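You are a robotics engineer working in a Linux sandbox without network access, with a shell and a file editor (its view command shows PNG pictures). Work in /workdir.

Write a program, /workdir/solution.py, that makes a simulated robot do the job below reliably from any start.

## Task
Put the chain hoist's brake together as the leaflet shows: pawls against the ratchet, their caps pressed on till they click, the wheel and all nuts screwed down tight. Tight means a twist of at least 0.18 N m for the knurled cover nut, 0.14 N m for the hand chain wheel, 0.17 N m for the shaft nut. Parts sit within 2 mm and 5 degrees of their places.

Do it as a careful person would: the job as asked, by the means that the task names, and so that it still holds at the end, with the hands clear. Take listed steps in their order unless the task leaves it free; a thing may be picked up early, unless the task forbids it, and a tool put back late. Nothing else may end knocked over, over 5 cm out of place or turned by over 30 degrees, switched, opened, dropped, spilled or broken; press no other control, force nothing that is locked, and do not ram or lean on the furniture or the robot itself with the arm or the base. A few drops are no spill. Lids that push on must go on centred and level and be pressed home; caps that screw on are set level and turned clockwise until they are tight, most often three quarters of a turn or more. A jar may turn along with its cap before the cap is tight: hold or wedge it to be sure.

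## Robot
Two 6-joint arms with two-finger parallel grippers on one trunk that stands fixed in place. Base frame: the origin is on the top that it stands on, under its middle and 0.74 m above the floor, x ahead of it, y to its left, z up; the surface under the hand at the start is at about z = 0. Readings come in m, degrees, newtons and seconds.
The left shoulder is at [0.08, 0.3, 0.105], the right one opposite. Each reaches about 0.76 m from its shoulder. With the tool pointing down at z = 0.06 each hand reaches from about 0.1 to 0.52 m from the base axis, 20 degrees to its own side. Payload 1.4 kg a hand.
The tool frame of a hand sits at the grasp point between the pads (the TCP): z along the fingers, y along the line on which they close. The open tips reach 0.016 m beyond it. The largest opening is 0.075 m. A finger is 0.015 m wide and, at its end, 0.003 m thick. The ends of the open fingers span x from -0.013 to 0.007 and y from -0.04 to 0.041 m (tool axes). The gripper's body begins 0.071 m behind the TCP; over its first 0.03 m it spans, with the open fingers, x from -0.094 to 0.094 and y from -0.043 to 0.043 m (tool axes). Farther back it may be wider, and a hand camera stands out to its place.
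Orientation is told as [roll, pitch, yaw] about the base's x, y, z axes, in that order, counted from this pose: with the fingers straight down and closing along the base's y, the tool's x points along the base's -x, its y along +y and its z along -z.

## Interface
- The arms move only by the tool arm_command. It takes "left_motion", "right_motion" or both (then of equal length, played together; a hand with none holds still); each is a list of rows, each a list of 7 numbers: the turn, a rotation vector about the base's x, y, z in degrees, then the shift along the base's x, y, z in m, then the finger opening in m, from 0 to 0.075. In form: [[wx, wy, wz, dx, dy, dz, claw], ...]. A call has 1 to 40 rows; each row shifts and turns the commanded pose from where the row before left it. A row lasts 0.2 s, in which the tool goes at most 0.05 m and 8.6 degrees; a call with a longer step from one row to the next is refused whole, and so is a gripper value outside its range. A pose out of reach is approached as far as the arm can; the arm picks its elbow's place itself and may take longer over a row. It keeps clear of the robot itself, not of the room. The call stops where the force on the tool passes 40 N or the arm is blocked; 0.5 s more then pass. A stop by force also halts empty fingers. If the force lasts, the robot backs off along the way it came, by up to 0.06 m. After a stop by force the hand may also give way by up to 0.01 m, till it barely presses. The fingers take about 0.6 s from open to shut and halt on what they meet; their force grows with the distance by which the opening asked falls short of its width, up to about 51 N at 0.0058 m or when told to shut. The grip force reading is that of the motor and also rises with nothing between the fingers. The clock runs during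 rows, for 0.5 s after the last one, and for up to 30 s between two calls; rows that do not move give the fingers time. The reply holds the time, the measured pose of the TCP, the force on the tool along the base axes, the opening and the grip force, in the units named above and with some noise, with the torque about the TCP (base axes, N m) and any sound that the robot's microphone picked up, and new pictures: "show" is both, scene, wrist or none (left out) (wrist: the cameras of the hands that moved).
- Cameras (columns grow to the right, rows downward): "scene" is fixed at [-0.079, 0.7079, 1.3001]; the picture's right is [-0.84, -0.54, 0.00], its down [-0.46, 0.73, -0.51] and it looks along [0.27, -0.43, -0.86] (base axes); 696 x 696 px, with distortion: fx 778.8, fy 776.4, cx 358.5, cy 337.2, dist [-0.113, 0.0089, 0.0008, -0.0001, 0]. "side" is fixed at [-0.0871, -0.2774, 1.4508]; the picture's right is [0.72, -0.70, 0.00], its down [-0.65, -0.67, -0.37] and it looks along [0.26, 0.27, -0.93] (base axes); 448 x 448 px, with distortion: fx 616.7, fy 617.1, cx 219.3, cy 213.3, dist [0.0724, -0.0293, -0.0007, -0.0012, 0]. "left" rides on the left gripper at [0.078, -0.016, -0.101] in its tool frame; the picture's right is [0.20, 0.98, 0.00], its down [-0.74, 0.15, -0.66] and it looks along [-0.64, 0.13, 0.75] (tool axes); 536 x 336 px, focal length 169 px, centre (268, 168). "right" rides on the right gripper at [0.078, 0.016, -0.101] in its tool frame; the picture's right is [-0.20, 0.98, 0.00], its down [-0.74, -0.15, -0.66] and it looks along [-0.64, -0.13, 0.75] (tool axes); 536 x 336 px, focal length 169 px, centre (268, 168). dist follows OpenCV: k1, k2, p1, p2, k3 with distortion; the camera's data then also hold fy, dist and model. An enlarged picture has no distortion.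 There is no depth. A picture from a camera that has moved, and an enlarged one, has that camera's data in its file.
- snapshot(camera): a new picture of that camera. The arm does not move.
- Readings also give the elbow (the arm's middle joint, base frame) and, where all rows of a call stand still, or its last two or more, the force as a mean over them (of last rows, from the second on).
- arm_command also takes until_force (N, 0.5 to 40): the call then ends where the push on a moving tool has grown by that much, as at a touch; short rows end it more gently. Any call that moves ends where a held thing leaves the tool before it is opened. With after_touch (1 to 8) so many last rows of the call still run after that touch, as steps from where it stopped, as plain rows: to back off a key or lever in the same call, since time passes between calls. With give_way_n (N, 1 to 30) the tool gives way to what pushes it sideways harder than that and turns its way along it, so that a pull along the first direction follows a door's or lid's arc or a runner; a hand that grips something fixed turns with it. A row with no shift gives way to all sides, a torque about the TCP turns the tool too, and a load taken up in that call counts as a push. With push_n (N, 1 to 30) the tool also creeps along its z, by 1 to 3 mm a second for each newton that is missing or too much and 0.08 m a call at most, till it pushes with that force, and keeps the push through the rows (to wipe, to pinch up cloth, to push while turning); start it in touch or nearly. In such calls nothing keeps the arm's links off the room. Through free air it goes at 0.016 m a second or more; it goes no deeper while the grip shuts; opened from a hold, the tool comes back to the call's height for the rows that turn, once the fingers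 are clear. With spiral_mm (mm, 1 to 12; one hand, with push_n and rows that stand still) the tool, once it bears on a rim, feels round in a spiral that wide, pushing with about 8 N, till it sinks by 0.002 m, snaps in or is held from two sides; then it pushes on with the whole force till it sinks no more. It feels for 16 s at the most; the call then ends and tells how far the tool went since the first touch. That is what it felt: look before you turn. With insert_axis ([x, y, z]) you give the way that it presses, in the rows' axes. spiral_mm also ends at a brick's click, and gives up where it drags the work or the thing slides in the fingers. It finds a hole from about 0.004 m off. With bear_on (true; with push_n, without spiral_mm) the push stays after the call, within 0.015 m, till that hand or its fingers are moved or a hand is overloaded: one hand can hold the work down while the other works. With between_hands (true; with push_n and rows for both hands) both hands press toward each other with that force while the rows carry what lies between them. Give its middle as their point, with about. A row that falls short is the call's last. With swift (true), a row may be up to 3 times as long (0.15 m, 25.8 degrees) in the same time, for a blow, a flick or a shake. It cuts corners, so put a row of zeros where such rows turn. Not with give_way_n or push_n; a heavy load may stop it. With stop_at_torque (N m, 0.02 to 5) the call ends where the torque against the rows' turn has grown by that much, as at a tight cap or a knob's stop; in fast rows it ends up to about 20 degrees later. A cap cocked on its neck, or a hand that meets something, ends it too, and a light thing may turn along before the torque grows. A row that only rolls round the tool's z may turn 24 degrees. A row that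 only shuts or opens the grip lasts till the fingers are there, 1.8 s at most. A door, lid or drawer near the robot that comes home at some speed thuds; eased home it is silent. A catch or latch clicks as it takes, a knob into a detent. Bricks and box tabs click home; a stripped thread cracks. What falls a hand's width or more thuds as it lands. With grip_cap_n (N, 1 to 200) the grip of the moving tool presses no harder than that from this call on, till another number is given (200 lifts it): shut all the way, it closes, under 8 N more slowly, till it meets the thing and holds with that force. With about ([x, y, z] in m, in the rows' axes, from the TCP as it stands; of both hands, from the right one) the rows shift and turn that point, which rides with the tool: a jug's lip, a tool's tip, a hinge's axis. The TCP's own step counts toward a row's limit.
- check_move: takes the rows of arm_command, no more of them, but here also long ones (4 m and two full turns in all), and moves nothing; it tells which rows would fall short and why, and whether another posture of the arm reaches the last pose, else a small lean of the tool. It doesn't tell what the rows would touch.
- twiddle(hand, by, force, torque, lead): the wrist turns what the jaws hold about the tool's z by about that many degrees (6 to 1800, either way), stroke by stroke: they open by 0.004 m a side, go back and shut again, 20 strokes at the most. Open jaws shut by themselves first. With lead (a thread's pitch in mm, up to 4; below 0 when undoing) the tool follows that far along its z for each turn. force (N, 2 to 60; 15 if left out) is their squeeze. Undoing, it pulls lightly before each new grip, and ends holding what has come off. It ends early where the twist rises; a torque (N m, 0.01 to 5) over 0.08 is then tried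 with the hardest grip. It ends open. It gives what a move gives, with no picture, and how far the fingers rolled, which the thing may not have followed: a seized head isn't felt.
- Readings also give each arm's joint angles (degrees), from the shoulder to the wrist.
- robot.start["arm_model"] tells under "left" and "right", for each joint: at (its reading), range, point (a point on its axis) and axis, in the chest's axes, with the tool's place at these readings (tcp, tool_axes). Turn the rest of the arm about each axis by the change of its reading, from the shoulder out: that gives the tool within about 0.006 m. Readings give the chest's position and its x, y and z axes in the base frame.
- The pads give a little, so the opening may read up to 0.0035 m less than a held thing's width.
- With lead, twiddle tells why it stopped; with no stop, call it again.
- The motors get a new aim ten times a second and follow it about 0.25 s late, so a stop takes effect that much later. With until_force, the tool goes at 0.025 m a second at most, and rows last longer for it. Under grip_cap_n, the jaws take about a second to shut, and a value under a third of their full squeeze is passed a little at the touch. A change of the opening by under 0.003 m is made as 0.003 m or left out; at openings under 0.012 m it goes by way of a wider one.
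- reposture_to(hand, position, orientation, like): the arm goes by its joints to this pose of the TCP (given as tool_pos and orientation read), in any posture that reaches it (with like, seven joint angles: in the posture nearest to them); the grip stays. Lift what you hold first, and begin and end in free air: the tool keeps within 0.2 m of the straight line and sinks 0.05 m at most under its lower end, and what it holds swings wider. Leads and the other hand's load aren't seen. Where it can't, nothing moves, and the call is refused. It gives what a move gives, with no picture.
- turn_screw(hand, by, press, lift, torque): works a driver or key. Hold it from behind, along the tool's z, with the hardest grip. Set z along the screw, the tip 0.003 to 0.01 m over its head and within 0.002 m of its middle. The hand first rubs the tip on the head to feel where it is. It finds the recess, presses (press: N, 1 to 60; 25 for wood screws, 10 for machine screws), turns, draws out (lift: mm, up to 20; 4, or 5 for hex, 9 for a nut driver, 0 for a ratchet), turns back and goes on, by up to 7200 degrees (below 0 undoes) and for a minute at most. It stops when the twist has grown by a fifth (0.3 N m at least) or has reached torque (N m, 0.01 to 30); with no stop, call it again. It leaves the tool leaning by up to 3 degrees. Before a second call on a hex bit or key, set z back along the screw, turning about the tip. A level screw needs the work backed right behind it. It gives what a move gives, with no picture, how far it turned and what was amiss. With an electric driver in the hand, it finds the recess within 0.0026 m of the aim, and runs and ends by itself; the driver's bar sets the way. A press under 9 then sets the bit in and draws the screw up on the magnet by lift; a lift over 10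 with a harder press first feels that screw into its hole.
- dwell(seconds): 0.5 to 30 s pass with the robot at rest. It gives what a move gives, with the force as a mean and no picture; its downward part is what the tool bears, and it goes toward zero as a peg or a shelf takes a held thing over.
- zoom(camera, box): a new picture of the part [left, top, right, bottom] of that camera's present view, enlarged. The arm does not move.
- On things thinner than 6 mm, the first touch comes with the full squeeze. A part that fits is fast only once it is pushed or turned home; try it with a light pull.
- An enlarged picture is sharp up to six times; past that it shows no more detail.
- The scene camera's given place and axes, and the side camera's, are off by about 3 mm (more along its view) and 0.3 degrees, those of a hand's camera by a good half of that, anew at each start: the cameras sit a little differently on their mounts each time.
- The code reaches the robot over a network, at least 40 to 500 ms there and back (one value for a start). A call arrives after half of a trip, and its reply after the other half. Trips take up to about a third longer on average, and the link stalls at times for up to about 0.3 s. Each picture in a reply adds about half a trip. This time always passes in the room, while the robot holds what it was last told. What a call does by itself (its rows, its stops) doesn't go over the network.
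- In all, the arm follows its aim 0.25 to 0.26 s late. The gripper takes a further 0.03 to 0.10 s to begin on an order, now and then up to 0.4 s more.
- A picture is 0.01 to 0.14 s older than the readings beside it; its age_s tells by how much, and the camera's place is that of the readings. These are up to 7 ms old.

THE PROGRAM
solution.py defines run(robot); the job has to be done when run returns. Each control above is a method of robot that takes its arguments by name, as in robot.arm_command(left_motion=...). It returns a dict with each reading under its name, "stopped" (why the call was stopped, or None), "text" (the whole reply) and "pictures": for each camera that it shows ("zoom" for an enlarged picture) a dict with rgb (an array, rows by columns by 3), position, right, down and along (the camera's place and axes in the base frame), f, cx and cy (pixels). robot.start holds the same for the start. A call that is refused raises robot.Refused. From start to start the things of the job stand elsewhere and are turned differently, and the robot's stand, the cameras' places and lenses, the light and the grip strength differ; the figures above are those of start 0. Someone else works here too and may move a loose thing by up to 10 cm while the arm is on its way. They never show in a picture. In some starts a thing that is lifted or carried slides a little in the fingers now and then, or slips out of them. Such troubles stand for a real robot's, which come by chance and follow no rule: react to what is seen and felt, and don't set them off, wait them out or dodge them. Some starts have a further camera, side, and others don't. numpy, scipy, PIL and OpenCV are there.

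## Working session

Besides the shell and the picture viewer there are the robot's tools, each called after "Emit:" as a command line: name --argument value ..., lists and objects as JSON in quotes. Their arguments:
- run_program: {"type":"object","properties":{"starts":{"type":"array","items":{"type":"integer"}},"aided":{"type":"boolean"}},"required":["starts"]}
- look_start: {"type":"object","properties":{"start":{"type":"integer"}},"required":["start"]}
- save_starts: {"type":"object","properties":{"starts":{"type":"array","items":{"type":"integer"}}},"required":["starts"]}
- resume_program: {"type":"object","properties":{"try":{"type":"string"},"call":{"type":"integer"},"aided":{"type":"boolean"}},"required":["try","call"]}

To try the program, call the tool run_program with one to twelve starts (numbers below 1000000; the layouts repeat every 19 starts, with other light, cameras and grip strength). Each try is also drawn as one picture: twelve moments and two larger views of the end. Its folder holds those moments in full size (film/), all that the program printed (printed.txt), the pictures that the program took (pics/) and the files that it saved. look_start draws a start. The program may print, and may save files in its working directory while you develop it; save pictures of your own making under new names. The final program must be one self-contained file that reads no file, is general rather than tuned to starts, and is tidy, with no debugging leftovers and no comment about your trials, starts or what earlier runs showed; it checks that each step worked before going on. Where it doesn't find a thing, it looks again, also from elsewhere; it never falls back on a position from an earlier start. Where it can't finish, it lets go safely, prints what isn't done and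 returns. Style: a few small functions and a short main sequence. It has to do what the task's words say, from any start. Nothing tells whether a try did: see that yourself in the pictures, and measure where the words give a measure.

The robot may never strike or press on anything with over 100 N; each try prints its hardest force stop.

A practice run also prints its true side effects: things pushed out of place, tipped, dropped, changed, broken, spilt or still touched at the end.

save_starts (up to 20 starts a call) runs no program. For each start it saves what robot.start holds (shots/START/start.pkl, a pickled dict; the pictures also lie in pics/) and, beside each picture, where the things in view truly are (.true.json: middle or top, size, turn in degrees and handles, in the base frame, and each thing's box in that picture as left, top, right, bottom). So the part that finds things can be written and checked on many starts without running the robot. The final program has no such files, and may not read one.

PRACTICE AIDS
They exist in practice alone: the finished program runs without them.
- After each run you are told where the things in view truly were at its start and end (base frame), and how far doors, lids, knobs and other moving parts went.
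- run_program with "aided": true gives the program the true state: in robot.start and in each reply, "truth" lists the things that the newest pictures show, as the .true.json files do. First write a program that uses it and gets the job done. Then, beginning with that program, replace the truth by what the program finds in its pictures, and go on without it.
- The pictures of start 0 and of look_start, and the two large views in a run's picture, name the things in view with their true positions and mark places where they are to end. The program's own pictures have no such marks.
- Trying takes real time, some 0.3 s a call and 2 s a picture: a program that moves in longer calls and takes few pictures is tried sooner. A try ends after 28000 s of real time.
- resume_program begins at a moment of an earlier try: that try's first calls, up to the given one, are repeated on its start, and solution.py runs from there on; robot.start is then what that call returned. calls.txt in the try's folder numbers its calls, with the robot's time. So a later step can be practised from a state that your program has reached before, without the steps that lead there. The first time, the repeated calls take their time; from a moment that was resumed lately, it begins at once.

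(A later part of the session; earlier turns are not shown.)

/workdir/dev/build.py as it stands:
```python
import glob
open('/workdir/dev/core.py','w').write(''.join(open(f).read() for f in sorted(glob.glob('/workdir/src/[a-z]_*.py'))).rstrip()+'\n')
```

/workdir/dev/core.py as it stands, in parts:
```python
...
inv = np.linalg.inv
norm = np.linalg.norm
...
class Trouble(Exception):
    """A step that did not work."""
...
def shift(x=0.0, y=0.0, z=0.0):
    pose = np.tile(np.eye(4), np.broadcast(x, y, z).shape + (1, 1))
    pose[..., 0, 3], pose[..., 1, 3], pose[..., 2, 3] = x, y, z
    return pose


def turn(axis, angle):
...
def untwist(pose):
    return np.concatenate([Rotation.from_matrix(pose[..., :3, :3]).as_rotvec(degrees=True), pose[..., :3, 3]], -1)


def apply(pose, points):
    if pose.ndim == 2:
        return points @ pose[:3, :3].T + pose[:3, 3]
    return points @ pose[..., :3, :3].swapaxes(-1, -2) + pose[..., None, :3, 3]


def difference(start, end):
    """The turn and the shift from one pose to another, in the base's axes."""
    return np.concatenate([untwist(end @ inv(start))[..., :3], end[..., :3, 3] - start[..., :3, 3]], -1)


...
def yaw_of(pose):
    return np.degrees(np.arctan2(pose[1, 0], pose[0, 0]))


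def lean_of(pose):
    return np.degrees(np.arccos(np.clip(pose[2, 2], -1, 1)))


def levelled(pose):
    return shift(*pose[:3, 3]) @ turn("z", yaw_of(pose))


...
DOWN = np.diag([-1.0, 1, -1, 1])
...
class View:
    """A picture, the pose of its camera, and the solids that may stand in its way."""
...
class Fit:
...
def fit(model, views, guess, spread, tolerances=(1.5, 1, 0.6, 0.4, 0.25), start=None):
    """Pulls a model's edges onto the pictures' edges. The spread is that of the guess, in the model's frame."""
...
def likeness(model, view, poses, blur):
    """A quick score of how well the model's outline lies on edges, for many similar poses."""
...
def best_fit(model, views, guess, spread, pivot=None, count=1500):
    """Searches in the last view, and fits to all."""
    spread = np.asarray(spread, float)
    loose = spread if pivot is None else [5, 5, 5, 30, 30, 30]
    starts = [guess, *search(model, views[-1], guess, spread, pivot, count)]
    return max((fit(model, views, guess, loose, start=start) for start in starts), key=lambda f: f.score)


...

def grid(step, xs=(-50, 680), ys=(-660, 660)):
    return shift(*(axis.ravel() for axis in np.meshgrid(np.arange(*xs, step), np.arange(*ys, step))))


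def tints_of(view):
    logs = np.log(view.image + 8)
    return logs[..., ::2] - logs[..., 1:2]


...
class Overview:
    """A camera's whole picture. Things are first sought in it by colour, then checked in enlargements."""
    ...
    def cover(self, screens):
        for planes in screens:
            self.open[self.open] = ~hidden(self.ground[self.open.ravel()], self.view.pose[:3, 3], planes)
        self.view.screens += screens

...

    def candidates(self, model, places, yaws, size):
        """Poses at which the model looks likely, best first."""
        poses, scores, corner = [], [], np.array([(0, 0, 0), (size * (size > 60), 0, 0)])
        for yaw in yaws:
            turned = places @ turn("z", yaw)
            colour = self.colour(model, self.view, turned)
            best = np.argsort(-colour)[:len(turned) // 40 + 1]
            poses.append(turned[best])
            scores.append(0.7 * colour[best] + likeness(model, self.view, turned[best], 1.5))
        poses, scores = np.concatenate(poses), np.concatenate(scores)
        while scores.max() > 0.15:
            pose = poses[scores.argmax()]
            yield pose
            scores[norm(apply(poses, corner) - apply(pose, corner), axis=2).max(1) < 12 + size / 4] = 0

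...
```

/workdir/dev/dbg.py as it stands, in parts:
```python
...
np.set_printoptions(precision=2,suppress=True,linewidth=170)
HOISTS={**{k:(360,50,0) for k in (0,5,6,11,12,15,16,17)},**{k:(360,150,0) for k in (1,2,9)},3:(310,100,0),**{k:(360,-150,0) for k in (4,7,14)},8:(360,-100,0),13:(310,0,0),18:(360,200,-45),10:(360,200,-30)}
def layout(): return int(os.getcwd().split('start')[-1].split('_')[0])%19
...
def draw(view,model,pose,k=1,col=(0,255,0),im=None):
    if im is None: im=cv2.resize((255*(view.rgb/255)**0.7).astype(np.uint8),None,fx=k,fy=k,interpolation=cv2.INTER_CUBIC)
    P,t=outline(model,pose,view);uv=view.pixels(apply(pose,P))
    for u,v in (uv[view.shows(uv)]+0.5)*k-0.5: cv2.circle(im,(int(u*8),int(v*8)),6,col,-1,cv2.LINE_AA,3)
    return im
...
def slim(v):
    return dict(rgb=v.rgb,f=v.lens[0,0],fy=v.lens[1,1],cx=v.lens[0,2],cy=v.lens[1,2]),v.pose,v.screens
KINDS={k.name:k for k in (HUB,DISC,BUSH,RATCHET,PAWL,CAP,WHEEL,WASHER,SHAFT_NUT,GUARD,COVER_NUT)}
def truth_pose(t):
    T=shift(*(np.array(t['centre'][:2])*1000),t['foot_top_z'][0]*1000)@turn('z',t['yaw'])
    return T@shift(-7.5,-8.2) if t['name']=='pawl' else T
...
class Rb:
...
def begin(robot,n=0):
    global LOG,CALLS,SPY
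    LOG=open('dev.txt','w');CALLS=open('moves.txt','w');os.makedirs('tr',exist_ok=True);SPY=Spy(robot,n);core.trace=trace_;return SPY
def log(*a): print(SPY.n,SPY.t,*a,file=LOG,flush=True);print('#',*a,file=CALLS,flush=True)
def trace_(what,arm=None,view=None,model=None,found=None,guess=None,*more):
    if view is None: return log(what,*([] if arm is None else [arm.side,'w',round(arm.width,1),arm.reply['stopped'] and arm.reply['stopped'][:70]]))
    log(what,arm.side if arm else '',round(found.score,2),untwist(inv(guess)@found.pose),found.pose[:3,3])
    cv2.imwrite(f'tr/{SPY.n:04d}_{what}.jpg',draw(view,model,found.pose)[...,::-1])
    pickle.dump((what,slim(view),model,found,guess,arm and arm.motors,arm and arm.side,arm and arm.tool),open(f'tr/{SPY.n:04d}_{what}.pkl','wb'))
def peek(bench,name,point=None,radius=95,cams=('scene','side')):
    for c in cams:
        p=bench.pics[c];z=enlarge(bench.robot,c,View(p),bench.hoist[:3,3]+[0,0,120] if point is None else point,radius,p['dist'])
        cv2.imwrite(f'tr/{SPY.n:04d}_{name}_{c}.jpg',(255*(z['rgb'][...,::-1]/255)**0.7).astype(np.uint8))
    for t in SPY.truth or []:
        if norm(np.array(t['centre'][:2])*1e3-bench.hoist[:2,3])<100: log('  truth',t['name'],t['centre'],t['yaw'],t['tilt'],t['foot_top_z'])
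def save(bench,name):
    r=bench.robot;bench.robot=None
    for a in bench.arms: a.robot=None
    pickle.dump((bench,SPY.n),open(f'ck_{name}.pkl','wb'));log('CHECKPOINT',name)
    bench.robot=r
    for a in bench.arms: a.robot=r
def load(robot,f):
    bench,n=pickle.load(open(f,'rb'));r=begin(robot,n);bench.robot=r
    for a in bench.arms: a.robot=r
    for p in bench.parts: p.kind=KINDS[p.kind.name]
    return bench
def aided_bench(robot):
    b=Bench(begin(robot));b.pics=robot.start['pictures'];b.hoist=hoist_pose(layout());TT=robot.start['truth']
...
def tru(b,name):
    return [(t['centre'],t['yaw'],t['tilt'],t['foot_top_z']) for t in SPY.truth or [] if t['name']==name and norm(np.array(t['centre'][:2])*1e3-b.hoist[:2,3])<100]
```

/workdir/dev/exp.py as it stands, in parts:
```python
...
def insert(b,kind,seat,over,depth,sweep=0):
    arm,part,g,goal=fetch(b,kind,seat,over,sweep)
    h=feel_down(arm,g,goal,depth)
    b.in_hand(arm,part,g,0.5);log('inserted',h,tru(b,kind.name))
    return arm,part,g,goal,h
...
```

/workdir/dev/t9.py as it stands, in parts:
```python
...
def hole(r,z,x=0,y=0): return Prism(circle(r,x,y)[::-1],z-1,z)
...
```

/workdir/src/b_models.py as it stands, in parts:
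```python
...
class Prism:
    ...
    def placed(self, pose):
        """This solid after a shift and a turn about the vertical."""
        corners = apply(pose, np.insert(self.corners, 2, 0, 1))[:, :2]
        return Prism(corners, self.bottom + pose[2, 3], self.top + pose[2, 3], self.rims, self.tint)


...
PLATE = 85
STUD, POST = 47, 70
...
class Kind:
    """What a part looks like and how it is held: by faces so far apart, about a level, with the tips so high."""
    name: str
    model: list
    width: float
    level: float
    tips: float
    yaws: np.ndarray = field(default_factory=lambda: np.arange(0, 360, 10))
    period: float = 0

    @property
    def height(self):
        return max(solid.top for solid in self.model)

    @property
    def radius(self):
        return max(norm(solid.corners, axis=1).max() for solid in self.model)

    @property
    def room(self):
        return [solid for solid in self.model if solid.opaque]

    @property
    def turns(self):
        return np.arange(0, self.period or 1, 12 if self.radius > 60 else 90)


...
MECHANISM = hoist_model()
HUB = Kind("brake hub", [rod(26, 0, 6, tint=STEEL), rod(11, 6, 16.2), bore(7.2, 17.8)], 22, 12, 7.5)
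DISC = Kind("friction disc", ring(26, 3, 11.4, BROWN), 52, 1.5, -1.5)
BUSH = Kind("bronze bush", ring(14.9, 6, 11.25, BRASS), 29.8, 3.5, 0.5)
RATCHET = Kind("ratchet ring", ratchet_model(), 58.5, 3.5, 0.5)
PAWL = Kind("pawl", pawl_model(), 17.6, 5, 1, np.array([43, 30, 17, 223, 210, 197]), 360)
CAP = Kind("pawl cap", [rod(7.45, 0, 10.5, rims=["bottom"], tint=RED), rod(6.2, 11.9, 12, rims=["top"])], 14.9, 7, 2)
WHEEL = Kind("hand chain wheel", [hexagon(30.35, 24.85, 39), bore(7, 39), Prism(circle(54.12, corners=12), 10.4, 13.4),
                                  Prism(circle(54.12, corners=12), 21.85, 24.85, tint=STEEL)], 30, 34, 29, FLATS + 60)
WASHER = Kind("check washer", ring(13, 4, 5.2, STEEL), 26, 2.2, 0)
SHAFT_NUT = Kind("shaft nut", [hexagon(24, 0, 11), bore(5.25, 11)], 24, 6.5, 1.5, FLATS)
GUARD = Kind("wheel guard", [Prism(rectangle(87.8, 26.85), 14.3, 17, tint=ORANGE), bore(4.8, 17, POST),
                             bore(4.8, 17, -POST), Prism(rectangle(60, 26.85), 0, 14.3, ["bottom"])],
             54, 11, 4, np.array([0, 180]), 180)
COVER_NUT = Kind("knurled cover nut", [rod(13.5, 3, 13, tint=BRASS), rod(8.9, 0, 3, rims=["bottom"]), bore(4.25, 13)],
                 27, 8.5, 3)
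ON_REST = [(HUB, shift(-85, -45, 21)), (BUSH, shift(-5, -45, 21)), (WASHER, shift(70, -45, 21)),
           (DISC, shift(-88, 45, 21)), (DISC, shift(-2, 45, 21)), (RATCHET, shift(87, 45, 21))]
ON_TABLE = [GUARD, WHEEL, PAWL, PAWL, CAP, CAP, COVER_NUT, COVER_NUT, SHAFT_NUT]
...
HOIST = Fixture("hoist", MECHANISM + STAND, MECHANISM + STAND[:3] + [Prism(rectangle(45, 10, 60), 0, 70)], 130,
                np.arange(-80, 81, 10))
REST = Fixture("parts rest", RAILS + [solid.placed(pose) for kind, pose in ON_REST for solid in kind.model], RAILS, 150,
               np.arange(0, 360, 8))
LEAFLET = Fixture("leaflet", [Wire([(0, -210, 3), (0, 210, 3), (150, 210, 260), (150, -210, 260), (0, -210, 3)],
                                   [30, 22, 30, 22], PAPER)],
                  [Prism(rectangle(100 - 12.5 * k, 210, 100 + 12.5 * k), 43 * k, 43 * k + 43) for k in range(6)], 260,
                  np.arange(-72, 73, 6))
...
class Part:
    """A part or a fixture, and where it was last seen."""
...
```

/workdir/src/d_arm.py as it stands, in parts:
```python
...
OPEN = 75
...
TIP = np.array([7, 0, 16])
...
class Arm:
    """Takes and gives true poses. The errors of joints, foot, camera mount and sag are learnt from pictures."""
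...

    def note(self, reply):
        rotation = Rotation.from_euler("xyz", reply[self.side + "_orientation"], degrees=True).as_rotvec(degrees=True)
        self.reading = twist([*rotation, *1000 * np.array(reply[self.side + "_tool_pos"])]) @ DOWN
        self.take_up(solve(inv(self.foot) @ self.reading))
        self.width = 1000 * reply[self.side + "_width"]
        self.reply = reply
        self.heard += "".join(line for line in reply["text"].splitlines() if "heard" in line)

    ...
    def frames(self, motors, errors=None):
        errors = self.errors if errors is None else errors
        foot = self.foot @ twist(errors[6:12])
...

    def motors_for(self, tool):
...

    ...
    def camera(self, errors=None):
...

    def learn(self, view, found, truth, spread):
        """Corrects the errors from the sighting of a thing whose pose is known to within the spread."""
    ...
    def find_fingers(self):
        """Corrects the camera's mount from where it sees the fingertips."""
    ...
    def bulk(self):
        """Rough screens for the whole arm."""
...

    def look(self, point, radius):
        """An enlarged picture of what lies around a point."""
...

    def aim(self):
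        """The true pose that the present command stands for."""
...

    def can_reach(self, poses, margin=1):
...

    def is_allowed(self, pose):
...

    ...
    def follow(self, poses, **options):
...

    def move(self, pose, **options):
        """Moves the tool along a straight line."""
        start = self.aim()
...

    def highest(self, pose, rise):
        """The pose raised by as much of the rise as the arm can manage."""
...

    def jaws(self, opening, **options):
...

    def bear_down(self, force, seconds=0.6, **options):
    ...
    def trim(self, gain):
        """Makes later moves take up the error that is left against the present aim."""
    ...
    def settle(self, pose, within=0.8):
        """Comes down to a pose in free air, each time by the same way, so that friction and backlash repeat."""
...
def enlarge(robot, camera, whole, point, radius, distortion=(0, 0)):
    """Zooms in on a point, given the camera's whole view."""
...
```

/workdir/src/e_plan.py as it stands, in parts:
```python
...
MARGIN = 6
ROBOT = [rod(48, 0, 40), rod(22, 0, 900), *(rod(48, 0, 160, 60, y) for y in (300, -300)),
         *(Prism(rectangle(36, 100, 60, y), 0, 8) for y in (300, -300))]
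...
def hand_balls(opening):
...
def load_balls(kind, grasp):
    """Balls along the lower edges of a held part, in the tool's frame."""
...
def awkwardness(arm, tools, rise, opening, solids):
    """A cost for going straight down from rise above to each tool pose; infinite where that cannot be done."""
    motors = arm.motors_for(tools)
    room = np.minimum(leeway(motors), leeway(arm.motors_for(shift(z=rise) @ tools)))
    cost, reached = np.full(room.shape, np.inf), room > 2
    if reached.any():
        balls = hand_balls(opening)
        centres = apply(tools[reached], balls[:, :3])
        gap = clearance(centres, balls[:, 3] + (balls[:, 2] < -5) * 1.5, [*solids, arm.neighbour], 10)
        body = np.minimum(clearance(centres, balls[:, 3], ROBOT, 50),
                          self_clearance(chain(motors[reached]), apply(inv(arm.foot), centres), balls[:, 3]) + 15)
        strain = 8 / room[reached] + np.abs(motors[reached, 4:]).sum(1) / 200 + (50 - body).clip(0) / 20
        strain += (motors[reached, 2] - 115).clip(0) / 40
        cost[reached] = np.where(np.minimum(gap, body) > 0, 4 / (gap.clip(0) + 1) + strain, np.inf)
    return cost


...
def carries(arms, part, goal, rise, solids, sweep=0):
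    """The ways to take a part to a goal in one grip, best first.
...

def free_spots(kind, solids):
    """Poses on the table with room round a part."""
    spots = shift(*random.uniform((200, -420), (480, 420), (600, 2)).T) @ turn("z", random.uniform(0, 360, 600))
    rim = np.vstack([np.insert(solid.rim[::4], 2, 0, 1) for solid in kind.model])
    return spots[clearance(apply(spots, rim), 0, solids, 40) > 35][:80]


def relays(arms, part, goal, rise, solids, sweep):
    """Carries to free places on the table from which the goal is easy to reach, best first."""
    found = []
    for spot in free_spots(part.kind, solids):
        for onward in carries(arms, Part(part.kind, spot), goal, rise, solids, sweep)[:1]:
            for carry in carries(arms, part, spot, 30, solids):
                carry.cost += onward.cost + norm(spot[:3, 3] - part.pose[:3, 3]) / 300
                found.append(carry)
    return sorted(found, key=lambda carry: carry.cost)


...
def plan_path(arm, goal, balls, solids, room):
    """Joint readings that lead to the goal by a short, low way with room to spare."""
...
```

```bash
cd /workdir && sed -i 's/strain += (motors\[reached, 2\] - 115).clip(0) \/ 40/strain += (90 - motors[reached, 2]).clip(0) \/ 50/' src/e_plan.py && git mv 2>/dev/null; rm src/g_skills.py && python3 - <<'EOF'
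def sub(f,a,b,n=1):
    s=open(f).read(); assert a in s,(f,a); open(f,'w').write(s.replace(a,b,n))
f='src/e_seek.py'
s=open(f).read()
a=s.index('def grid(');b=s.index('def tints_of')
s=s[:a]+'''def grid(step, xs=(-50, 720), ys=(-660, 660)):
    return shift(*(axis.ravel() for axis in np.meshgrid(np.arange(*xs, step), np.arange(*ys, step))))


'''+s[b:]
a=s.index('    def candidates')
s=s[:a]+'''    def candidates(self, kind, places):
        """Poses at which a thing looks likely, best first."""
        poses, scores, corner = [], [], np.array([(0, 0, 0), (kind.radius * (kind.radius > 60), 0, 0)])
        for yaw in kind.turns:
            turned = places @ turn("z", yaw)
            colour = self.colour(kind.model, self.view, turned)
            best = np.argsort(-colour)[:len(turned) // 40 + 1]
            poses.append(turned[best])
            scores.append(0.7 * colour[best] + likeness(kind.model, self.view, turned[best], 1.5))
        poses, scores = np.concatenate(poses), np.concatenate(scores)
        while scores.max() > 0.15:
            pose = poses[scores.argmax()]
            yield pose
            scores[norm(apply(poses, corner) - apply(pose, corner), axis=2).max(1) < 12 + kind.radius / 4] = 0

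    def find(self, kind, places):
        """The best fit of a thing that stands near one of the places."""
        best, step = Fit(None), spacing(kind) + 1
        spread = [.1, .1, np.diff(kind.turns).min() / 1.5 if kind.radius > 60 else 120, step, step, .5]
        middle = np.mean([solid.face.mean(0) for solid in kind.model if solid.tint], 0)
        for pose in itertools.islice(self.candidates(kind, places), 5):
            picture = enlarge(self.robot, self.camera, self.view, apply(pose, middle), 1.2 * kind.radius + 10,
                              self.distortion)
            view = View(picture, self.view.pose, self.view.screens)
            found = best_fit(kind.model, [view], pose, spread)
            edges = found.score
            found.score *= np.clip(0.4 + 2 * self.colour(kind.model, view, found.pose[None])[0], 0.3, 1)
            found.pose = shift(z=pose[2, 3] - found.pose[2, 3]) @ levelled(found.pose)
            trace("found", None, view, kind.model, found, pose, kind.name, self.camera, edges)
            best = max(best, found, key=lambda f: f.score)
            if best.score > sure(kind):
                break
        return best


def spacing(kind):
    return np.clip(kind.radius / 8, 3, 10)


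def sure(kind):
    """The score from which a thing counts as found. Small things have more look-alikes."""
    return np.interp(kind.radius, [15, 130], [0.55, 0.33])


'''
open(f,'w').write(s)
EOF
cat > src/f_bench.py <<'EOF'
# ---------------------------------------------------------------- the bench and what the robot knows of it

class Bench:
    def __init__(self, robot):
        self.robot = robot
        self.arms = [Arm(robot, side) for side in ("left", "right")]
        self.parts, self.false_sightings, self.bad_grips = [], [], []
        self.busy, self.carry = list(self.arms), None

    def all_of(self, kind):
        return [part for part in self.parts if part.kind is kind and not part.fitted]

    @property
    def hoist(self):
        return self.all_of(HOIST)[0].pose

    def solids(self, without=None):
        return ROBOT + [solid for part in self.parts if part is not without for solid in part.solids()]

    def make_way(self, arm=None):
        """Parks all arms but this one."""
        for other in [other for other in self.busy if other is not arm]:
            self.drive(other, shift(90, 630 * other.outward, 140) @ turn("z", 85 * other.outward) @ DOWN, OPEN)
            self.busy.remove(other)

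    def travel(self, arm, tool, opening=None):
        self.make_way(arm)
        self.busy = [arm]
        self.drive(arm, tool, opening)

    def drive(self, arm, tool, opening):
        """Takes the tool to a pose round all that is known."""
        balls = hand_balls(arm.width if opening is None else max(arm.width, opening))
        held = self.carry.part if self.carry and self.carry.arm is arm and self.carry.held else None
        if held:
            balls = np.vstack([balls, load_balls(held.kind, self.carry.grasp)])
        path = plan_path(arm, arm.motors_for(tool), balls, self.solids(held), 18 if held else 28)
        if not arm.run(path, opening=opening):
            raise Trouble(f"the {arm.side} arm was stopped on its way: {arm.reply['stopped']}")
        arm.command = arm.reading

    def first_allowed(self, options):
        """The first of the carries whose grip has not failed before and is clear of the robot itself, or None."""
        for carry in options:
            tool = carry.part.pose @ carry.grasp
            if not any(arm is carry.arm and norm(difference(bad, tool)) < 12 for arm, bad in self.bad_grips):
                self.make_way(carry.arm)
                if carry.arm.is_allowed(shift(*-10 * tool[:2, 3] / norm(tool[:2, 3])) @ tool):
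                    return carry
                self.bad_grips.append((carry.arm, tool))
        return None

    def gauge(self, arm, doubt=0.0, screens=()):
        """Corrects the arm's errors from a picture of the hoist. The parts on it have play, so they only guide."""
        middle = self.hoist @ shift(z=PLATE + 35)
        view = arm.look(middle[:3, 3], 85 + 60 * doubt)
        view.screens += screens
        fitted = [part for part in self.parts if part.fitted]
        frame = [solid.placed(inv(middle) @ self.hoist) for solid in MECHANISM]
        model = frame + [solid.placed(inv(middle) @ part.pose) for part in fitted for solid in part.kind.model]
        if doubt:
            found = best_fit(model, [view], middle, doubt * np.array([3, 3, 3, 10, 10, 10]), pivot=arm.tool)
        else:
            found = fit(model, [view], middle, [1, 1, 1, 3, 3, 3])
        trace("gauge", arm, view, model, found, middle)
        if found.score < 0.3:
            return False
        view.screens += [solid.planes - [0, 0, 0, 0.8] for part in fitted for solid in part.solids()]
        exact = fit(frame, [view], found.pose, [.1, .1, .1, .8, .8, .3], (0.6, 0.4, 0.25))
        trace("exact", arm, view, frame, exact, found.pose)
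        found.pose = exact.pose
        arm.learn(view, found, middle, [.1, .1, .1, .15, .15, .15])
        return True

    def calibrate(self, arm):
        """Looks at the hoist from three sides."""
        x, y, _ = self.hoist[:3, 3] - arm.foot[:3, 3]
        doubt = 1
        for side, tilt, height, back in ((0, 30, 230, 90), (40, 22, 210, 70), (-40, 22, 210, 70)):
            tools = (self.hoist @ turn("z", np.degrees(np.arctan2(y, x)) - yaw_of(self.hoist) + side)
                     @ shift(-back - np.arange(0, 200, 10), 0, height) @ turn("y", -tilt) @ DOWN)
            for tool in tools[arm.can_reach(tools)][:1]:
                self.travel(arm, tool, OPEN)
                if self.gauge(arm, doubt):
                    doubt = 0.25
        if doubt == 1:
            raise Trouble(f"the {arm.side} hand's camera does not recognise the hoist")

    def examine(self, arm, part, spread):
        """Fits a part's model to a close picture of where it is thought to be."""
        kind = part.kind
        view = arm.look(apply(part.pose, np.array([0, 0, kind.height / 2])), 0.8 * kind.radius + 8 + 2.2 * spread[3])
        view.screens += [s.planes + [0, 0, 0, 0.3] for s in self.solids(part) if s.top > part.pose[2, 3] + 1]
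        found = best_fit(kind.model, [view], part.pose, spread)
        trace("sight", arm, view, kind.model, found, part.pose)
        return view, found

    def sight(self, arm, part, doubt):
        """Finds a lying part near where it is thought to be, and learns how high the hand is."""
        view, found = self.examine(arm, part, [.5, .5, 1 + doubt, doubt, doubt, min(doubt, 2)])
        if found.score < 0.4:
            self.false_sightings.append(Part(part.kind, part.pose))
            raise Trouble(f"the {part.kind.name} is not where it was")
        resting = shift(z=part.pose[2, 3] - found.pose[2, 3]) @ levelled(found.pose)
        arm.learn(view, found, resting, [.5, .5, 1e3, 1e3, 1e3, .3])
        sighted, eye = arm.camera() @ inv(view.pose) @ found.pose, arm.camera()[:3, 3]
        onto_support = (part.pose[2, 3] - sighted[2, 3]) / (sighted[2, 3] - eye[2]) * (sighted[:3, 3] - eye)
        yaw = yaw_of(part.pose if part.kind.round else sighted)
        part.pose = shift(*sighted[:3, 3] + onto_support) @ turn("z", yaw)


def check_grasp(carry):
    """Makes sure that the part is in the hand, and measures how it lies there."""
    arm, kind = carry.arm, carry.part.kind
    for spread in ([3, 3, 5, 2, 2, 2], [12, 12, 12, 4, 4, 4]):
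        if not carry.held:
            raise Trouble(f"the {kind.name} is not in the hand")
        view = arm.look(apply(carry.pose, np.array([0, 0, kind.height / 2])), 0.8 * kind.radius + 5 + 2 * spread[3])
        found = best_fit(kind.model, [view], carry.pose, spread)
        trace("held", arm, view, kind.model, found, carry.pose)
        if found.score > 0.4:
            pose = found.pose @ turn("z", yaw_of(inv(found.pose) @ carry.pose) if kind.round else 0)
            carry.grasp = inv(pose) @ arm.tool
            return
    raise Trouble(f"the {kind.name} lies askew in the hand")


def trace(*details):
    pass


EOF
cat > src/g_survey.py <<'EOF'
# ---------------------------------------------------------------- finding things

def overviews(bench):
    """Whole pictures: of the fixed cameras with the arms as they are and parked, then of the hands from ever more
    places."""
    def overview(camera, pose=None):
        picture = bench.robot.snapshot(camera=camera)["pictures"][camera]
        screens = [solid.planes for solid in ROBOT] + [planes for arm in bench.arms for planes in arm.bulk()]
        return Overview(bench.robot, camera, picture, pose, screens)

    fixed = [camera for camera in ("scene", "side") if camera in bench.robot.start["pictures"]]
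    if bench.busy:
        yield from map(overview, fixed)
        bench.make_way()
    yield from map(overview, fixed)
    for swings in ((-60, 0), (-100, -30, 30)):
        for arm in bench.arms:
            for swing in swings:
                bench.travel(arm, arm.frames(np.array([swing * arm.outward, -25, 90, 84, 0, 0]))[-1], 0)
                yield overview(arm.side, arm.camera())
            yield from map(overview, fixed)


def places(bench, kind):
    """Where a thing may stand on the table."""
    spots = grid(spacing(kind), *([(100, 760)] if isinstance(kind, Fixture) else []))
    for false in bench.false_sightings:
        if false.kind is kind:
            spots = spots[norm(spots[:, :2, 3] - false.pose[:2, 3], axis=1) > 15]
    return spots


def covers(parts):
    return [solid.planes - [0, 0, 0, 3] for part in parts for solid in part.solids()]


def seek(bench, kinds):
    """Looks from one place after another till things of these kinds are found. The best guesses fill the gaps."""
    missing, guesses = list(kinds), {}
    for overview in overviews(bench):
        overview.cover(covers(bench.parts))
        for kind in list(missing):
            found = overview.find(kind, places(bench, kind))
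            if found.score > sure(kind):
                missing.remove(kind)
                new = [Part(kind, found.pose)] + [Part(k, found.pose @ pose) for k, pose in ON_REST if kind is REST]
                bench.parts += new
                overview.cover(covers(new))
            elif found.score > 0.6 * sure(kind):
                guesses.setdefault(kind, []).append(found)
        if not missing:
            return
    for kind in set(missing) - {REST}:
        unclaimed = [guess for guess in guesses.get(kind, [])
                     if all(norm(guess.pose[:2, 3] - part.pose[:2, 3]) > kind.radius for part in bench.parts)]
        if unclaimed:
            bench.parts.append(Part(kind, max(unclaimed, key=lambda guess: guess.score).pose))


def survey(bench):
    """Finds the fixtures, gauges both arms against the hoist, and finds the loose parts."""
    for arm in bench.arms:
        arm.find_fingers()
    seek(bench, [HOIST, LEAFLET, REST])
    if not bench.all_of(HOIST):
        raise Trouble("the hoist is nowhere to be seen")
    for arm in bench.arms:
        bench.calibrate(arm)
    bench.make_way()
    seek(bench, ON_TABLE)
    trace("SURVEYED", None, None, bench)


EOF
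cat > src/h_skills.py <<'EOF'
# ---------------------------------------------------------------- handling

SWEEP = 120


def grip(bench, carry):
    """Closes the hand on a lying part."""
    arm, part, kind = carry.arm, carry.part, carry.part.kind
    bench.carry = carry
    bench.bad_grips.append((arm, part.pose @ carry.grasp))
    bench.travel(arm, arm.highest(part.pose @ carry.grasp, 50), kind.width + 30)
    bench.sight(arm, part, 7)
    above = shift(z=kind.height - kind.tips + 4)
    arm.move(arm.highest(above @ part.pose @ carry.grasp, 8), opening=kind.width + 2 * MARGIN)
    arm.settle(above @ part.pose @ carry.grasp, 2)
    bench.sight(arm, part, 1.5)
    arm.settle(above @ part.pose @ carry.grasp, 1.2)
    arm.move(part.pose @ carry.grasp, pace=4)
    arm.jaws(0)
    carry.grasp = inv(part.pose) @ arm.tool
    carry.grasp = carry.grasp @ shift(y=inv(carry.grasp)[1, 3])
    trace("grip", arm)


def take(bench, carry):
    grip(bench, carry)
    carry.arm.move(carry.arm.highest(carry.arm.aim(), 30), pace=12)
    check_grasp(carry)
    bench.bad_grips.clear()


def let_go(carry):
    arm = carry.arm
    arm.move(arm.tool)
    if carry.held:
        carry.part.pose = levelled(carry.pose)
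    arm.jaws(max(arm.width, carry.part.kind.width + MARGIN))
    arm.move(arm.highest(arm.tool, 40), pace=15)


def creep(carry, floor, free=np.inf):
    """Goes down with a light push till the part bears or is at the floor. Above free, it is kept centred."""
    arm, height = carry.arm, carry.height
    while carry.held:
        wanted = max(height - (10 if height > free + 10 else 3.5), floor - 2)
        if height > free:
            arm.trim(0.4)
            arm.move(carry.tool(wanted), pace=4)
        else:
            arm.move(shift(z=wanted - (inv(carry.goal) @ arm.aim() @ inv(carry.grasp))[2, 3]) @ arm.aim(), pace=1.8)
        trace(f"creep {(inv(carry.goal) @ carry.pose)[:3, 3]} {arm.reply[arm.side + '_contact_force']}")
        if carry.height > height - 1 or wanted <= floor - 2:
            return carry.height
        height = carry.height
    raise Trouble(f"the {carry.part.kind.name} came out of the hand")


def put_down(bench, carry):
    """Sets a held part on the table."""
    bench.travel(carry.arm, carry.arm.highest(carry.tool(0), 25))
    creep(carry, -8, 6)
    let_go(carry)
    carry.part.pose[2, 3] = 0


def fetch(bench, step):
    """Brings a part for a step to above its seat, by way of the table where one grip will not do."""
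    goal, rise, sweep = step.goal(bench), step.clear + 11, SWEEP if step.pitch else 0
    parts = bench.all_of(step.kind)
    for _ in range(3):
        ways = [c for part in parts for c in carries(bench.arms, part, goal, rise, bench.solids(part), sweep)]
        carry = bench.first_allowed(sorted((c for c in ways if c.cost < 9), key=lambda c: c.cost))
        if carry:
            trace(f"FETCH {step.kind.name} {carry.arm.side} {carry.cost:.1f} tilt {180 - lean_of(carry.grasp):.0f}")
            take(bench, carry)
            bench.travel(carry.arm, carry.arm.highest(carry.tool(step.clear), 11))
            return carry
        ways = [c for part in parts for c in relays(bench.arms, part, goal, rise, bench.solids(part), sweep)]
        carry = bench.first_allowed(sorted(ways, key=lambda c: c.cost))
        if carry is None:
            break
        trace(f"RELAY {step.kind.name} {carry.arm.side} {carry.cost:.1f} {carry.goal[:2, 3]}")
        take(bench, carry)
        put_down(bench, carry)
    bench.bad_grips.clear()
    raise Trouble(f"there is no way to grip the {step.kind.name}")


def grip_on_pin(bench, step, part):
    """Takes hold again of a part that is on its pin."""
    goal, sweep = step.goal(bench), SWEEP if step.pitch else 0
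    for _ in range(2):
        ways = carries(bench.arms, part, goal, step.clear + 11, bench.solids(part), sweep)
        carry = bench.first_allowed(c for c in ways if abs(yaw_of(inv(c.goal) @ part.pose)) < 30)
        if carry:
            trace(f"REGRIP {step.kind.name} {carry.arm.side} {carry.cost:.1f} tilt {180 - lean_of(carry.grasp):.0f}")
            grip(bench, carry)
            check_grasp(carry)
            return carry
        bench.bad_grips.clear()
    raise Trouble(f"there is no way to grip the {step.kind.name} on its pin")


def align(bench, carry, height, bias):
    """Centres the held part over its seat by pictures. Its distance from the camera is the least sure, and is
    taken as greater by the bias."""
    arm = carry.arm
    check_grasp(carry)
    ray = apply(inv(carry.pose), arm.camera()[:3, 3])[:2]
    carry.grasp = shift(*bias * ray / norm(ray)) @ carry.grasp
    for _ in range(4):
        arm.settle(carry.tool(height), 1)
        before = carry.pose
        bench.gauge(arm, screens=[s.placed(levelled(before)).planes - [0, 0, 0, 1] for s in carry.part.kind.room])
        if norm(difference(before, carry.pose)[3:]) < 0.6:
            break
    trace(f"aligned {untwist(inv(carry.goal) @ carry.pose)}", arm)


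def lower(bench, carry, step, bias=0):
    """Lowers a part over its pin as far as it slides. Where it bears on a rim, the hand feels round for the hole."""
    arm = carry.arm
    for width in (3.5, 4.5, 3, 6):
        if carry.height > step.clear:
            align(bench, carry, step.clear + 3, bias)
        for _ in range(4):
            if creep(carry, step.rest, step.free) < step.rest + 2:
                return
            arm.bear_down(8, spiral_mm=width)
            trace(f"spiral {untwist(inv(carry.goal) @ carry.pose)}", arm)
            if carry.height < step.rest + 2:
                return
            if not arm.reply["stopped"]:
                break
        withdraw(carry, step)
    raise Trouble(f"the {step.kind.name} does not go over its pin")


def withdraw(carry, step):
    arm = carry.arm
    arm.move(arm.highest(arm.tool, step.clear + 10 - carry.height), pace=8)
    arm.command = arm.reading


# ---------------------------------------------------------------- the ways of fitting a part

def slide_on(bench, carry, step):
    lower(bench, carry, step)
    let_go(carry)


def engage_pawl(bench, carry, step):
    """Puts a pawl on clear of the teeth and swings it against them."""
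    lower(bench, carry, step)
    arm = carry.arm
    arm.move(shift(z=-1) @ arm.tool)
    for _ in range(3):
        lack = step.swing - yaw_of(inv(carry.goal) @ carry.pose)
        if abs(lack) > 0.4:
            arm.move(arm.aim() @ inv(carry.grasp) @ turn("z", lack) @ carry.grasp, swing=2)
    trace(f"swung {untwist(inv(carry.goal) @ carry.pose)}")
    let_go(carry)


def press_cap(bench, carry, step):
    """Sets a cap on its stud and presses it with the shut fingers till it clicks."""
    arm = carry.arm
    arm.heard = ""
    lower(bench, carry, step)
    let_go(carry)
    tip = carry.tool(0)
    tip = shift(*carry.goal[:3, 3] - apply(tip, TIP) + [0, 0, CAP.height + step.rest]) @ tip
    for seconds in (3, 5, 6):
        if arm.clicked:
            return
        arm.jaws(0)
        arm.settle(shift(z=4) @ tip, 1.2)
        arm.move(shift(z=-1) @ tip, pace=2)
        arm.bear_down(30, seconds)
        if not arm.clicked:
            arm.move(shift(z=-3) @ arm.aim(), pace=0.5)
        trace(f"pressed {apply(inv(carry.goal) @ arm.tool, TIP)} {arm.heard} {arm.reply[arm.side + '_contact_force']}", arm)
        arm.move(arm.highest(arm.tool, 40), pace=15)
        arm.command = arm.reading
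    if not arm.clicked:
        raise Trouble("the pawl cap does not click")


def stroke(carry, height, pitch, start, torque, swing):
    """Turns the part clockwise along its thread, and tells whether it ran free."""
    yaws = np.linspace(start, -SWEEP, 13)[1:]
    free = carry.arm.follow(carry.tool(height + pitch * (yaws - start) / 360, yaws), stop_at_torque=torque, swing=swing)
    trace(f"stroke {free} {untwist(inv(carry.goal) @ carry.pose)} {carry.arm.reply[carry.arm.side + '_torque']}", carry.arm)
    return free


def is_caught(carry):
    """Tries with a light pull whether the part is on its thread."""
    arm, before, start = carry.arm, carry.height, carry.arm.tool
    arm.move(shift(z=7) @ start, pace=2)
    trace(f"pulled {before:.1f} {carry.height - before:.1f} {arm.reply[arm.side + '_contact_force']}", arm)
    caught = carry.height < before + 3.2 and carry.held
    if caught:
        arm.move(start)
    return caught


def start_thread(bench, carry, step):
    """Sets a part on its thread and turns it till it has caught."""
    if carry.height < step.rest + 2 and is_caught(carry):
        return
    for bias in (0, 0, 1, -1, 2, -2):
        if carry.height < step.clear + 5:
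            withdraw(carry, step)
        carry.arm.follow(carry.tool(carry.height, np.linspace(yaw_of(inv(carry.goal) @ carry.pose), 0, 9)))
        lower(bench, carry, step, bias)
        stroke(carry, min(carry.height, step.rest) - 1.5, step.pitch, 0, 0.3, 5)
        if is_caught(carry):
            return
    withdraw(carry, step)
    raise Trouble(f"the {step.kind.name} does not catch on its thread")


def regrip(carry, height, yaw):
    arm = carry.arm
    arm.jaws(carry.part.kind.width + 14)
    arm.follow(carry.tool(height, np.linspace(yaw_of(inv(carry.goal) @ carry.pose), yaw, 13)[1:]))
    if norm(difference(arm.aim(), arm.tool)[3:]) > 1.5:
        arm.trim(0.8)
        arm.move(carry.tool(height, yaw))
    arm.jaws(0)
    if not carry.held:
        raise Trouble(f"the {carry.part.kind.name} is not on its thread")


def screw_on(bench, carry, step):
    """Screws a part down, stroke by stroke, till it has twice withstood more than the twist that is asked for."""
    height = min(carry.height, step.rest - step.pitch * SWEEP / 360)
    start_thread(bench, carry, step)
    start, free = 0, True
    for _ in range(30):
        regrip(carry, height, start)
        stopped, free = not free, stroke(carry, height, step.pitch, start, *((0.25, 6) if free else (0.35, 1.5)))
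        yaw = yaw_of(inv(carry.goal) @ carry.pose)
        if stopped and not free and yaw > start - 15:
            let_go(carry)
            return
        height = max(0, height + step.pitch * (yaw - start) / 360)
        start = 0 if free else yaw % 60 - 60
    raise Trouble(f"the {step.kind.name} does not get tight")


EOF
cat > src/i_main.py <<'EOF'
# ---------------------------------------------------------------- the job

@dataclass
class Step:
    """A part's seat on the plate, and heights above that seat: of its pin's tip, of where it comes to rest before
    it is pressed or screwed, and down to which it hangs free round the pin. A pawl is put on short by its swing."""
    kind: Kind
    skill: callable
    seat: np.ndarray
    clear: float
    rest: float = 0
    free: float = np.inf
    pitch: float = 0
    swing: float = 0

    def goal(self, bench):
        return bench.hoist @ shift(z=PLATE) @ self.seat


STEPS = [Step(HUB, slide_on, shift(), 72),
         Step(DISC, slide_on, shift(z=6), 66, free=15),
         Step(BUSH, slide_on, shift(z=9), 63, free=12),
         Step(RATCHET, slide_on, shift(z=9), 63, free=10),
         Step(DISC, slide_on, shift(z=15), 57, free=6),
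         *(Step(PAWL, engage_pawl, turn("z", side) @ shift(STUD, 0, 8) @ turn("z", 86), 15.5, swing=5)
           for side in (0, 180)),
         *(Step(CAP, press_cap, shift(side * STUD, 0, 16), 7.5, rest=2) for side in (1, -1)),
         Step(WHEEL, screw_on, shift(z=19), 53, rest=12, pitch=4),
         Step(WASHER, slide_on, shift(z=59), 13),
         Step(SHAFT_NUT, screw_on, shift(z=63), 9, rest=8.5, pitch=1.4),
         Step(GUARD, slide_on, shift(z=62) @ turn("z", 90), 11),
         *(Step(COVER_NUT, screw_on, shift(0, side * POST, 79), 8, rest=8, pitch=1.3) for side in (1, -1))]


def look_at_pin(bench, carry, step, heights):
    """Looks for a part that has been let go at these heights over its seat, and gives the best fit."""
    arm, part, goal = carry.arm, carry.part, carry.goal
    yaw, fits = yaw_of(inv(goal) @ part.pose), []
    bench.gauge(arm, screens=[solid.planes - [0, 0, 0, 1] for solid in part.solids()])
    for height in heights:
        part.pose = goal @ shift(z=height) @ turn("z", yaw)
        fits.append(bench.examine(arm, part, [5, 5, 4, .5, .5, .7] if step.swing else [1, 1, 8, .5, .5, 2])[1])
    found = max(fits, key=lambda f: f.score)
    offset = inv(goal) @ found.pose
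    part.pose = goal @ shift(z=max(0, offset[2, 3])) @ turn("z", yaw_of(offset))
    return found


def check_seat(bench, carry, step):
    """Makes sure that a part that has been let go sits in its place."""
    found = look_at_pin(bench, carry, step, [0])
    offset = inv(carry.goal) @ found.pose
    trace(f"SEAT {found.score:.2f} {untwist(offset)}")
    if found.score < 0.3 or offset[2, 3] > 2.2 or (step.swing and abs(yaw_of(offset) - step.swing) > 2.5):
        raise Trouble(f"the {step.kind.name} does not sit right")
    carry.part.pose = carry.goal @ turn("z", yaw_of(offset))
    carry.part.fitted = True


def set_aside(bench, carry):
    """Puts a held part on the nearest free place on the table."""
    arm, kind, solids = carry.arm, carry.part.kind, bench.solids(carry.part)
    spots = free_spots(kind, solids, 400)
    costs = awkwardness(arm, shift(z=3) @ spots @ carry.grasp, 30, kind.width + MARGIN, solids)
    carry.goal = spots[np.argmin(costs + norm(spots[:, :3, 3] - carry.pose[:3, 3], axis=1) / 100)]
    put_down(bench, carry)


def recover(bench, step):
    """Empties the hand after a mishap. Gives the part if it is on its pin, else forgets where it was."""
    carry, bench.carry = bench.carry, bench.carry
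    if carry is None:
        return None
    near_pin = norm(carry.pose[:2, 3] - step.goal(bench)[:2, 3]) < 12
    if carry.held and not (near_pin and carry.height < step.clear - 1):
        set_aside(bench, carry)
        bench.carry = None
        return None
    let_go(carry)
    bench.carry = None
    if near_pin:
        bench.travel(carry.arm, carry.arm.highest(carry.tool(0), 45), step.kind.width + 30)
        if look_at_pin(bench, carry, step, np.arange(0, step.rest + 8, 3)).score > 0.4:
            return carry.part
    bench.parts.remove(carry.part)
    seek(bench, [step.kind])
    return None


def do(bench, step):
    """Fits one part, and tries again after a mishap."""
    for attempt in range(8):
        try:
            on_pin = recover(bench, step)
            if not bench.all_of(step.kind):
                bench.false_sightings.clear()
                seek(bench, [step.kind])
            carry = grip_on_pin(bench, step, on_pin) if on_pin else fetch(bench, step)
            step.skill(bench, carry, step)
            check_seat(bench, carry, step)
            bench.carry = None
            trace("DONE", None, None, bench, step)
            return
        except Trouble as trouble:
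            trace(f"TROUBLE {trouble}", None, None, bench, step)
            print(f"Mishap: {trouble}.")
    raise Trouble(f"the {step.kind.name} could not be fitted")


def clear_hands(bench):
    try:
        if bench.carry and bench.carry.held and bench.carry.height > 0:
            set_aside(bench, bench.carry)
        elif bench.carry:
            let_go(bench.carry)
        bench.make_way()
    except Trouble as trouble:
        print(f"The hands are not clear: {trouble}.")


def run(robot):
    bench, left = Bench(robot), list(STEPS)
    try:
        survey(bench)
        while left:
            do(bench, left[0])
            left.pop(0)
    except (Trouble, robot.Refused) as trouble:
        print(f"Stopped: {trouble}. Not fitted: {', '.join(step.kind.name for step in left)}.")
    clear_hands(bench)
EOF
python3 - <<'EOF'
def sub(f,a,b,n=1):
    s=open(f).read(); assert a in s,(f,a); open(f,'w').write(s.replace(a,b,n))
sub('/workdir/src/b_models.py','''    @property
    def room(self):''','''    @property
    def round(self):
        return len(self.yaws) > 6

    @property
    def room(self):''')
sub('/workdir/src/d_arm.py','''    def note(self, reply):''','''    @property
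    def clicked(self):
        return "snap" in self.heard or "click" in self.heard

    def note(self, reply):''')
sub('/workdir/src/e_plan.py','def free_spots(kind, solids):','def free_spots(kind, solids, count):')
sub('/workdir/src/e_plan.py','> 35][:80]','> 35][:count]')
sub('/workdir/src/e_plan.py','free_spots(part.kind, solids):','free_spots(part.kind, solids, 80):')
sub('/workdir/src/i_main.py','carry, bench.carry = bench.carry, bench.carry','carry = bench.carry')
s=open('/workdir/dev/dbg.py').read()
a=s.index('def trace_(');b=s.index('def peek')
s=s[:a]+'''def trace_(what,arm=None,view=None,model=None,found=None,guess=None,*more):
    if view is None and model is not None:
        b=model
        if what=='SURVEYED':
            log(what,'hoist',b.hoist[:2,3],round(yaw_of(b.hoist),1));T=[t for t in SPY.start.get('truth') or []]
            for p in b.parts:
                c=[(norm(truth_pose(t)[:2,3]-p.pose[:2,3]),t) for t in T if t['name']==p.kind.name]
                log('   ',p.kind.name,p.pose[:3,3],round(yaw_of(p.pose)),*([] if not c else ['err',p.pose[:2,3]-truth_pose(min(c,key=lambda x:x[0])[1])[:2,3]]))
        elif SPY.start.get('truth'):
            b.robot.snapshot(camera='scene');n=found.kind.name
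            log(what,n,[(t['centre'],t['yaw'],t['tilt'],t['foot_top_z']) for t in SPY.truth if t['name']==n] if what!='DONE' else tru(b,n)+(tru(b,'pawl') if n=='pawl cap' else []))
        else: log(what,found.kind.name)
        if what.startswith('TROUBLE'):
            if b.carry: cv2.imwrite(f'tr/{SPY.n:04d}_TROUBLE_w.jpg',b.carry.arm.look(b.carry.pose[:3,3],70).rgb[...,::-1])
            p=SPY.start['pictures']['scene'];z=enlarge(b.robot,'scene',View(p),b.carry.pose[:3,3] if b.carry else b.hoist[:3,3],200,p['dist'])
            cv2.imwrite(f'tr/{SPY.n:04d}_TROUBLE_s.jpg',z['rgb'][...,::-1])
        else: save(b,what if what=='SURVEYED' else str([i for i,s in enumerate(core.STEPS) if s is found][0]))
        return
    if view is None: return log(what,*([] if arm is None else [arm.side,'w',round(arm.width,1),arm.reply['stopped'] and arm.reply['stopped'][:70]]))
    log(what,arm.side if arm else '',round(found.score,2),untwist(inv(guess)@found.pose),found.pose[:3,3],*[round(m,2) if isinstance(m,float) else m for m in more])
    cv2.imwrite(f'tr/{SPY.n:04d}_{what}.jpg',draw(view,model,found.pose)[...,::-1])
    if what!='exact': pickle.dump((what,slim(view),model,found,guess,arm and arm.motors,arm and arm.side,arm and arm.tool),open(f'tr/{SPY.n:04d}_{what}.pkl','wb'))
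'''+s[b:]
s=s.replace("KINDS={k.name:k for k in (HUB,","KINDS={k.name:k for k in (HOIST,REST,LEAFLET,HUB,").replace("10:(360,200,-30)","10:(355,140,-45)")
s=s.replace("log('CHECKPOINT',name)","print('CHECKPOINT',name,SPY.n,file=CALLS)")
open('/workdir/dev/dbg.py','w').write(s)
EOF
cat > dev/driver.py <<'EOF'
import sys; sys.path.insert(0,'/workdir/dev')
import dbg, core
def run(robot):
    core.run(dbg.begin(robot))
EOF
python3 dev/build.py; cp dev/driver.py solution.py; python3 -c "
import sys;sys.path.insert(0,'dev');import dbg"; python3 -m pyflakes dev/core.py 2>&1 | head; du -sh runs; df -h /workdir | tail -1
```

```text
python3.13: No module named pyflakes
1.8G	runs
/dev/vda        252G  3.3G   78G   5% /
```

```bash
cd /workdir && python3 - <<'EOF'
def sub(f,a,b,n=1):
    s=open(f).read(); assert a in s,(f,a); open(f,'w').write(s.replace(a,b,n))
f='src/h_skills.py'
sub(f,'''    start, free = 0, True
    for _ in range(30):
        regrip(carry, height, start)''','''    yaw, free = yaw_of(inv(carry.goal) @ carry.pose), True
    for _ in range(32):
        start = min(0, (yaw - 10) % 60 - 50)
        regrip(carry, height, start)''')
sub(f,'''        start = 0 if free else yaw % 60 - 60
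''','')
sub('src/g_survey.py','spots = grid(spacing(kind), *([(100, 760)] if isinstance(kind, Fixture) else []))','spots = grid(spacing(kind), (100, 760) if isinstance(kind, Fixture) else (-50, 680))')
sub('src/e_seek.py','def grid(step, xs=(-50, 720), ys=(-660, 660)):','def grid(step, xs, ys=(-660, 660)):')
EOF
python3 dev/build.py; cat > /tmp/t.py <<'EOF'
import sys;sys.path.insert(0,'/workdir/dev')
from sv import *
import time
for s in (0,18):
    O,tr=overviews(s);b=Bench(Rb(s));o=O[0]
    for k in [HOIST,LEAFLET,REST]+ON_TABLE:
        t=time.time();f=o.find(k,places(b,k));print(s,k.name,round(f.score,2),round(sure(k),2),f.pose[:3,3] if f.pose is not None else None,round(time.time()-t,1))
        if f.score>sure(k):
            new=[Part(k,f.pose)]+[Part(q,f.pose@p) for q,p in ON_REST if k is REST];b.parts+=new;o.cover(covers(new))
EOF
OMP_NUM_THREADS=1 python3 /tmp/t.py
```

```text
0 hoist 0.62 0.33 [364.34  39.79   0.  ] 2.2
0 leaflet 0.33 0.33 [582.95 258.6    0.  ] 1.7
0 parts rest 0.7 0.33 [352.58 345.29   0.  ] 8.8
0 wheel guard 0.58 0.4 [ 455.01 -273.82    0.  ] 1.0
0 hand chain wheel 0.57 0.48 [ 503.91 -116.24    0.  ] 0.7
0 pawl 0.73 0.51 [ 305.47 -104.39    0.  ] 0.9
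0 pawl 0.7 0.51 [ 211.66 -129.9     0.  ] 0.9
0 pawl cap 0.6 0.55 [ 129.99 -230.21    0.  ] 0.5
0 pawl cap 0.6 0.55 [ 320.67 -193.05    0.  ] 0.5
0 knurled cover nut 0.82 0.55 [ 386.34 -175.85    0.  ] 0.5
0 knurled cover nut 0.85 0.55 [ 281.68 -409.37    0.  ] 0.5
0 shaft nut 0.8 0.55 [102.86 -11.14   0.  ] 0.6
18 hoist 0.59 0.33 [361.14 202.39   0.  ] 2.1
18 leaflet 0.64 0.33 [641.17 236.48   0.  ] 1.8
18 parts rest 0.64 0.33 [455.61 496.4    0.  ] 8.5
18 wheel guard 0.79 0.4 [ 182.6  -146.13    0.  ] 1.0
18 hand chain wheel 0.69 0.48 [385.01   7.12   0.  ] 0.6
18 pawl 0.72 0.51 [112.46 197.42   0.  ] 0.8
18 pawl 0.73 0.51 [199.82 254.42   0.  ] 0.8
18 pawl cap 0.64 0.55 [73.78 75.51  0.  ] 0.4
18 pawl cap 0.67 0.55 [  5.81 -77.22   0.  ] 0.4
18 knurled cover nut 0.82 0.55 [118.77 -15.53   0.  ] 0.5
18 knurled cover nut 0.75 0.55 [209.24  -7.48   0.  ] 0.7
18 shaft nut 0.73 0.55 [279.24 366.5    0.  ] 0.5
```

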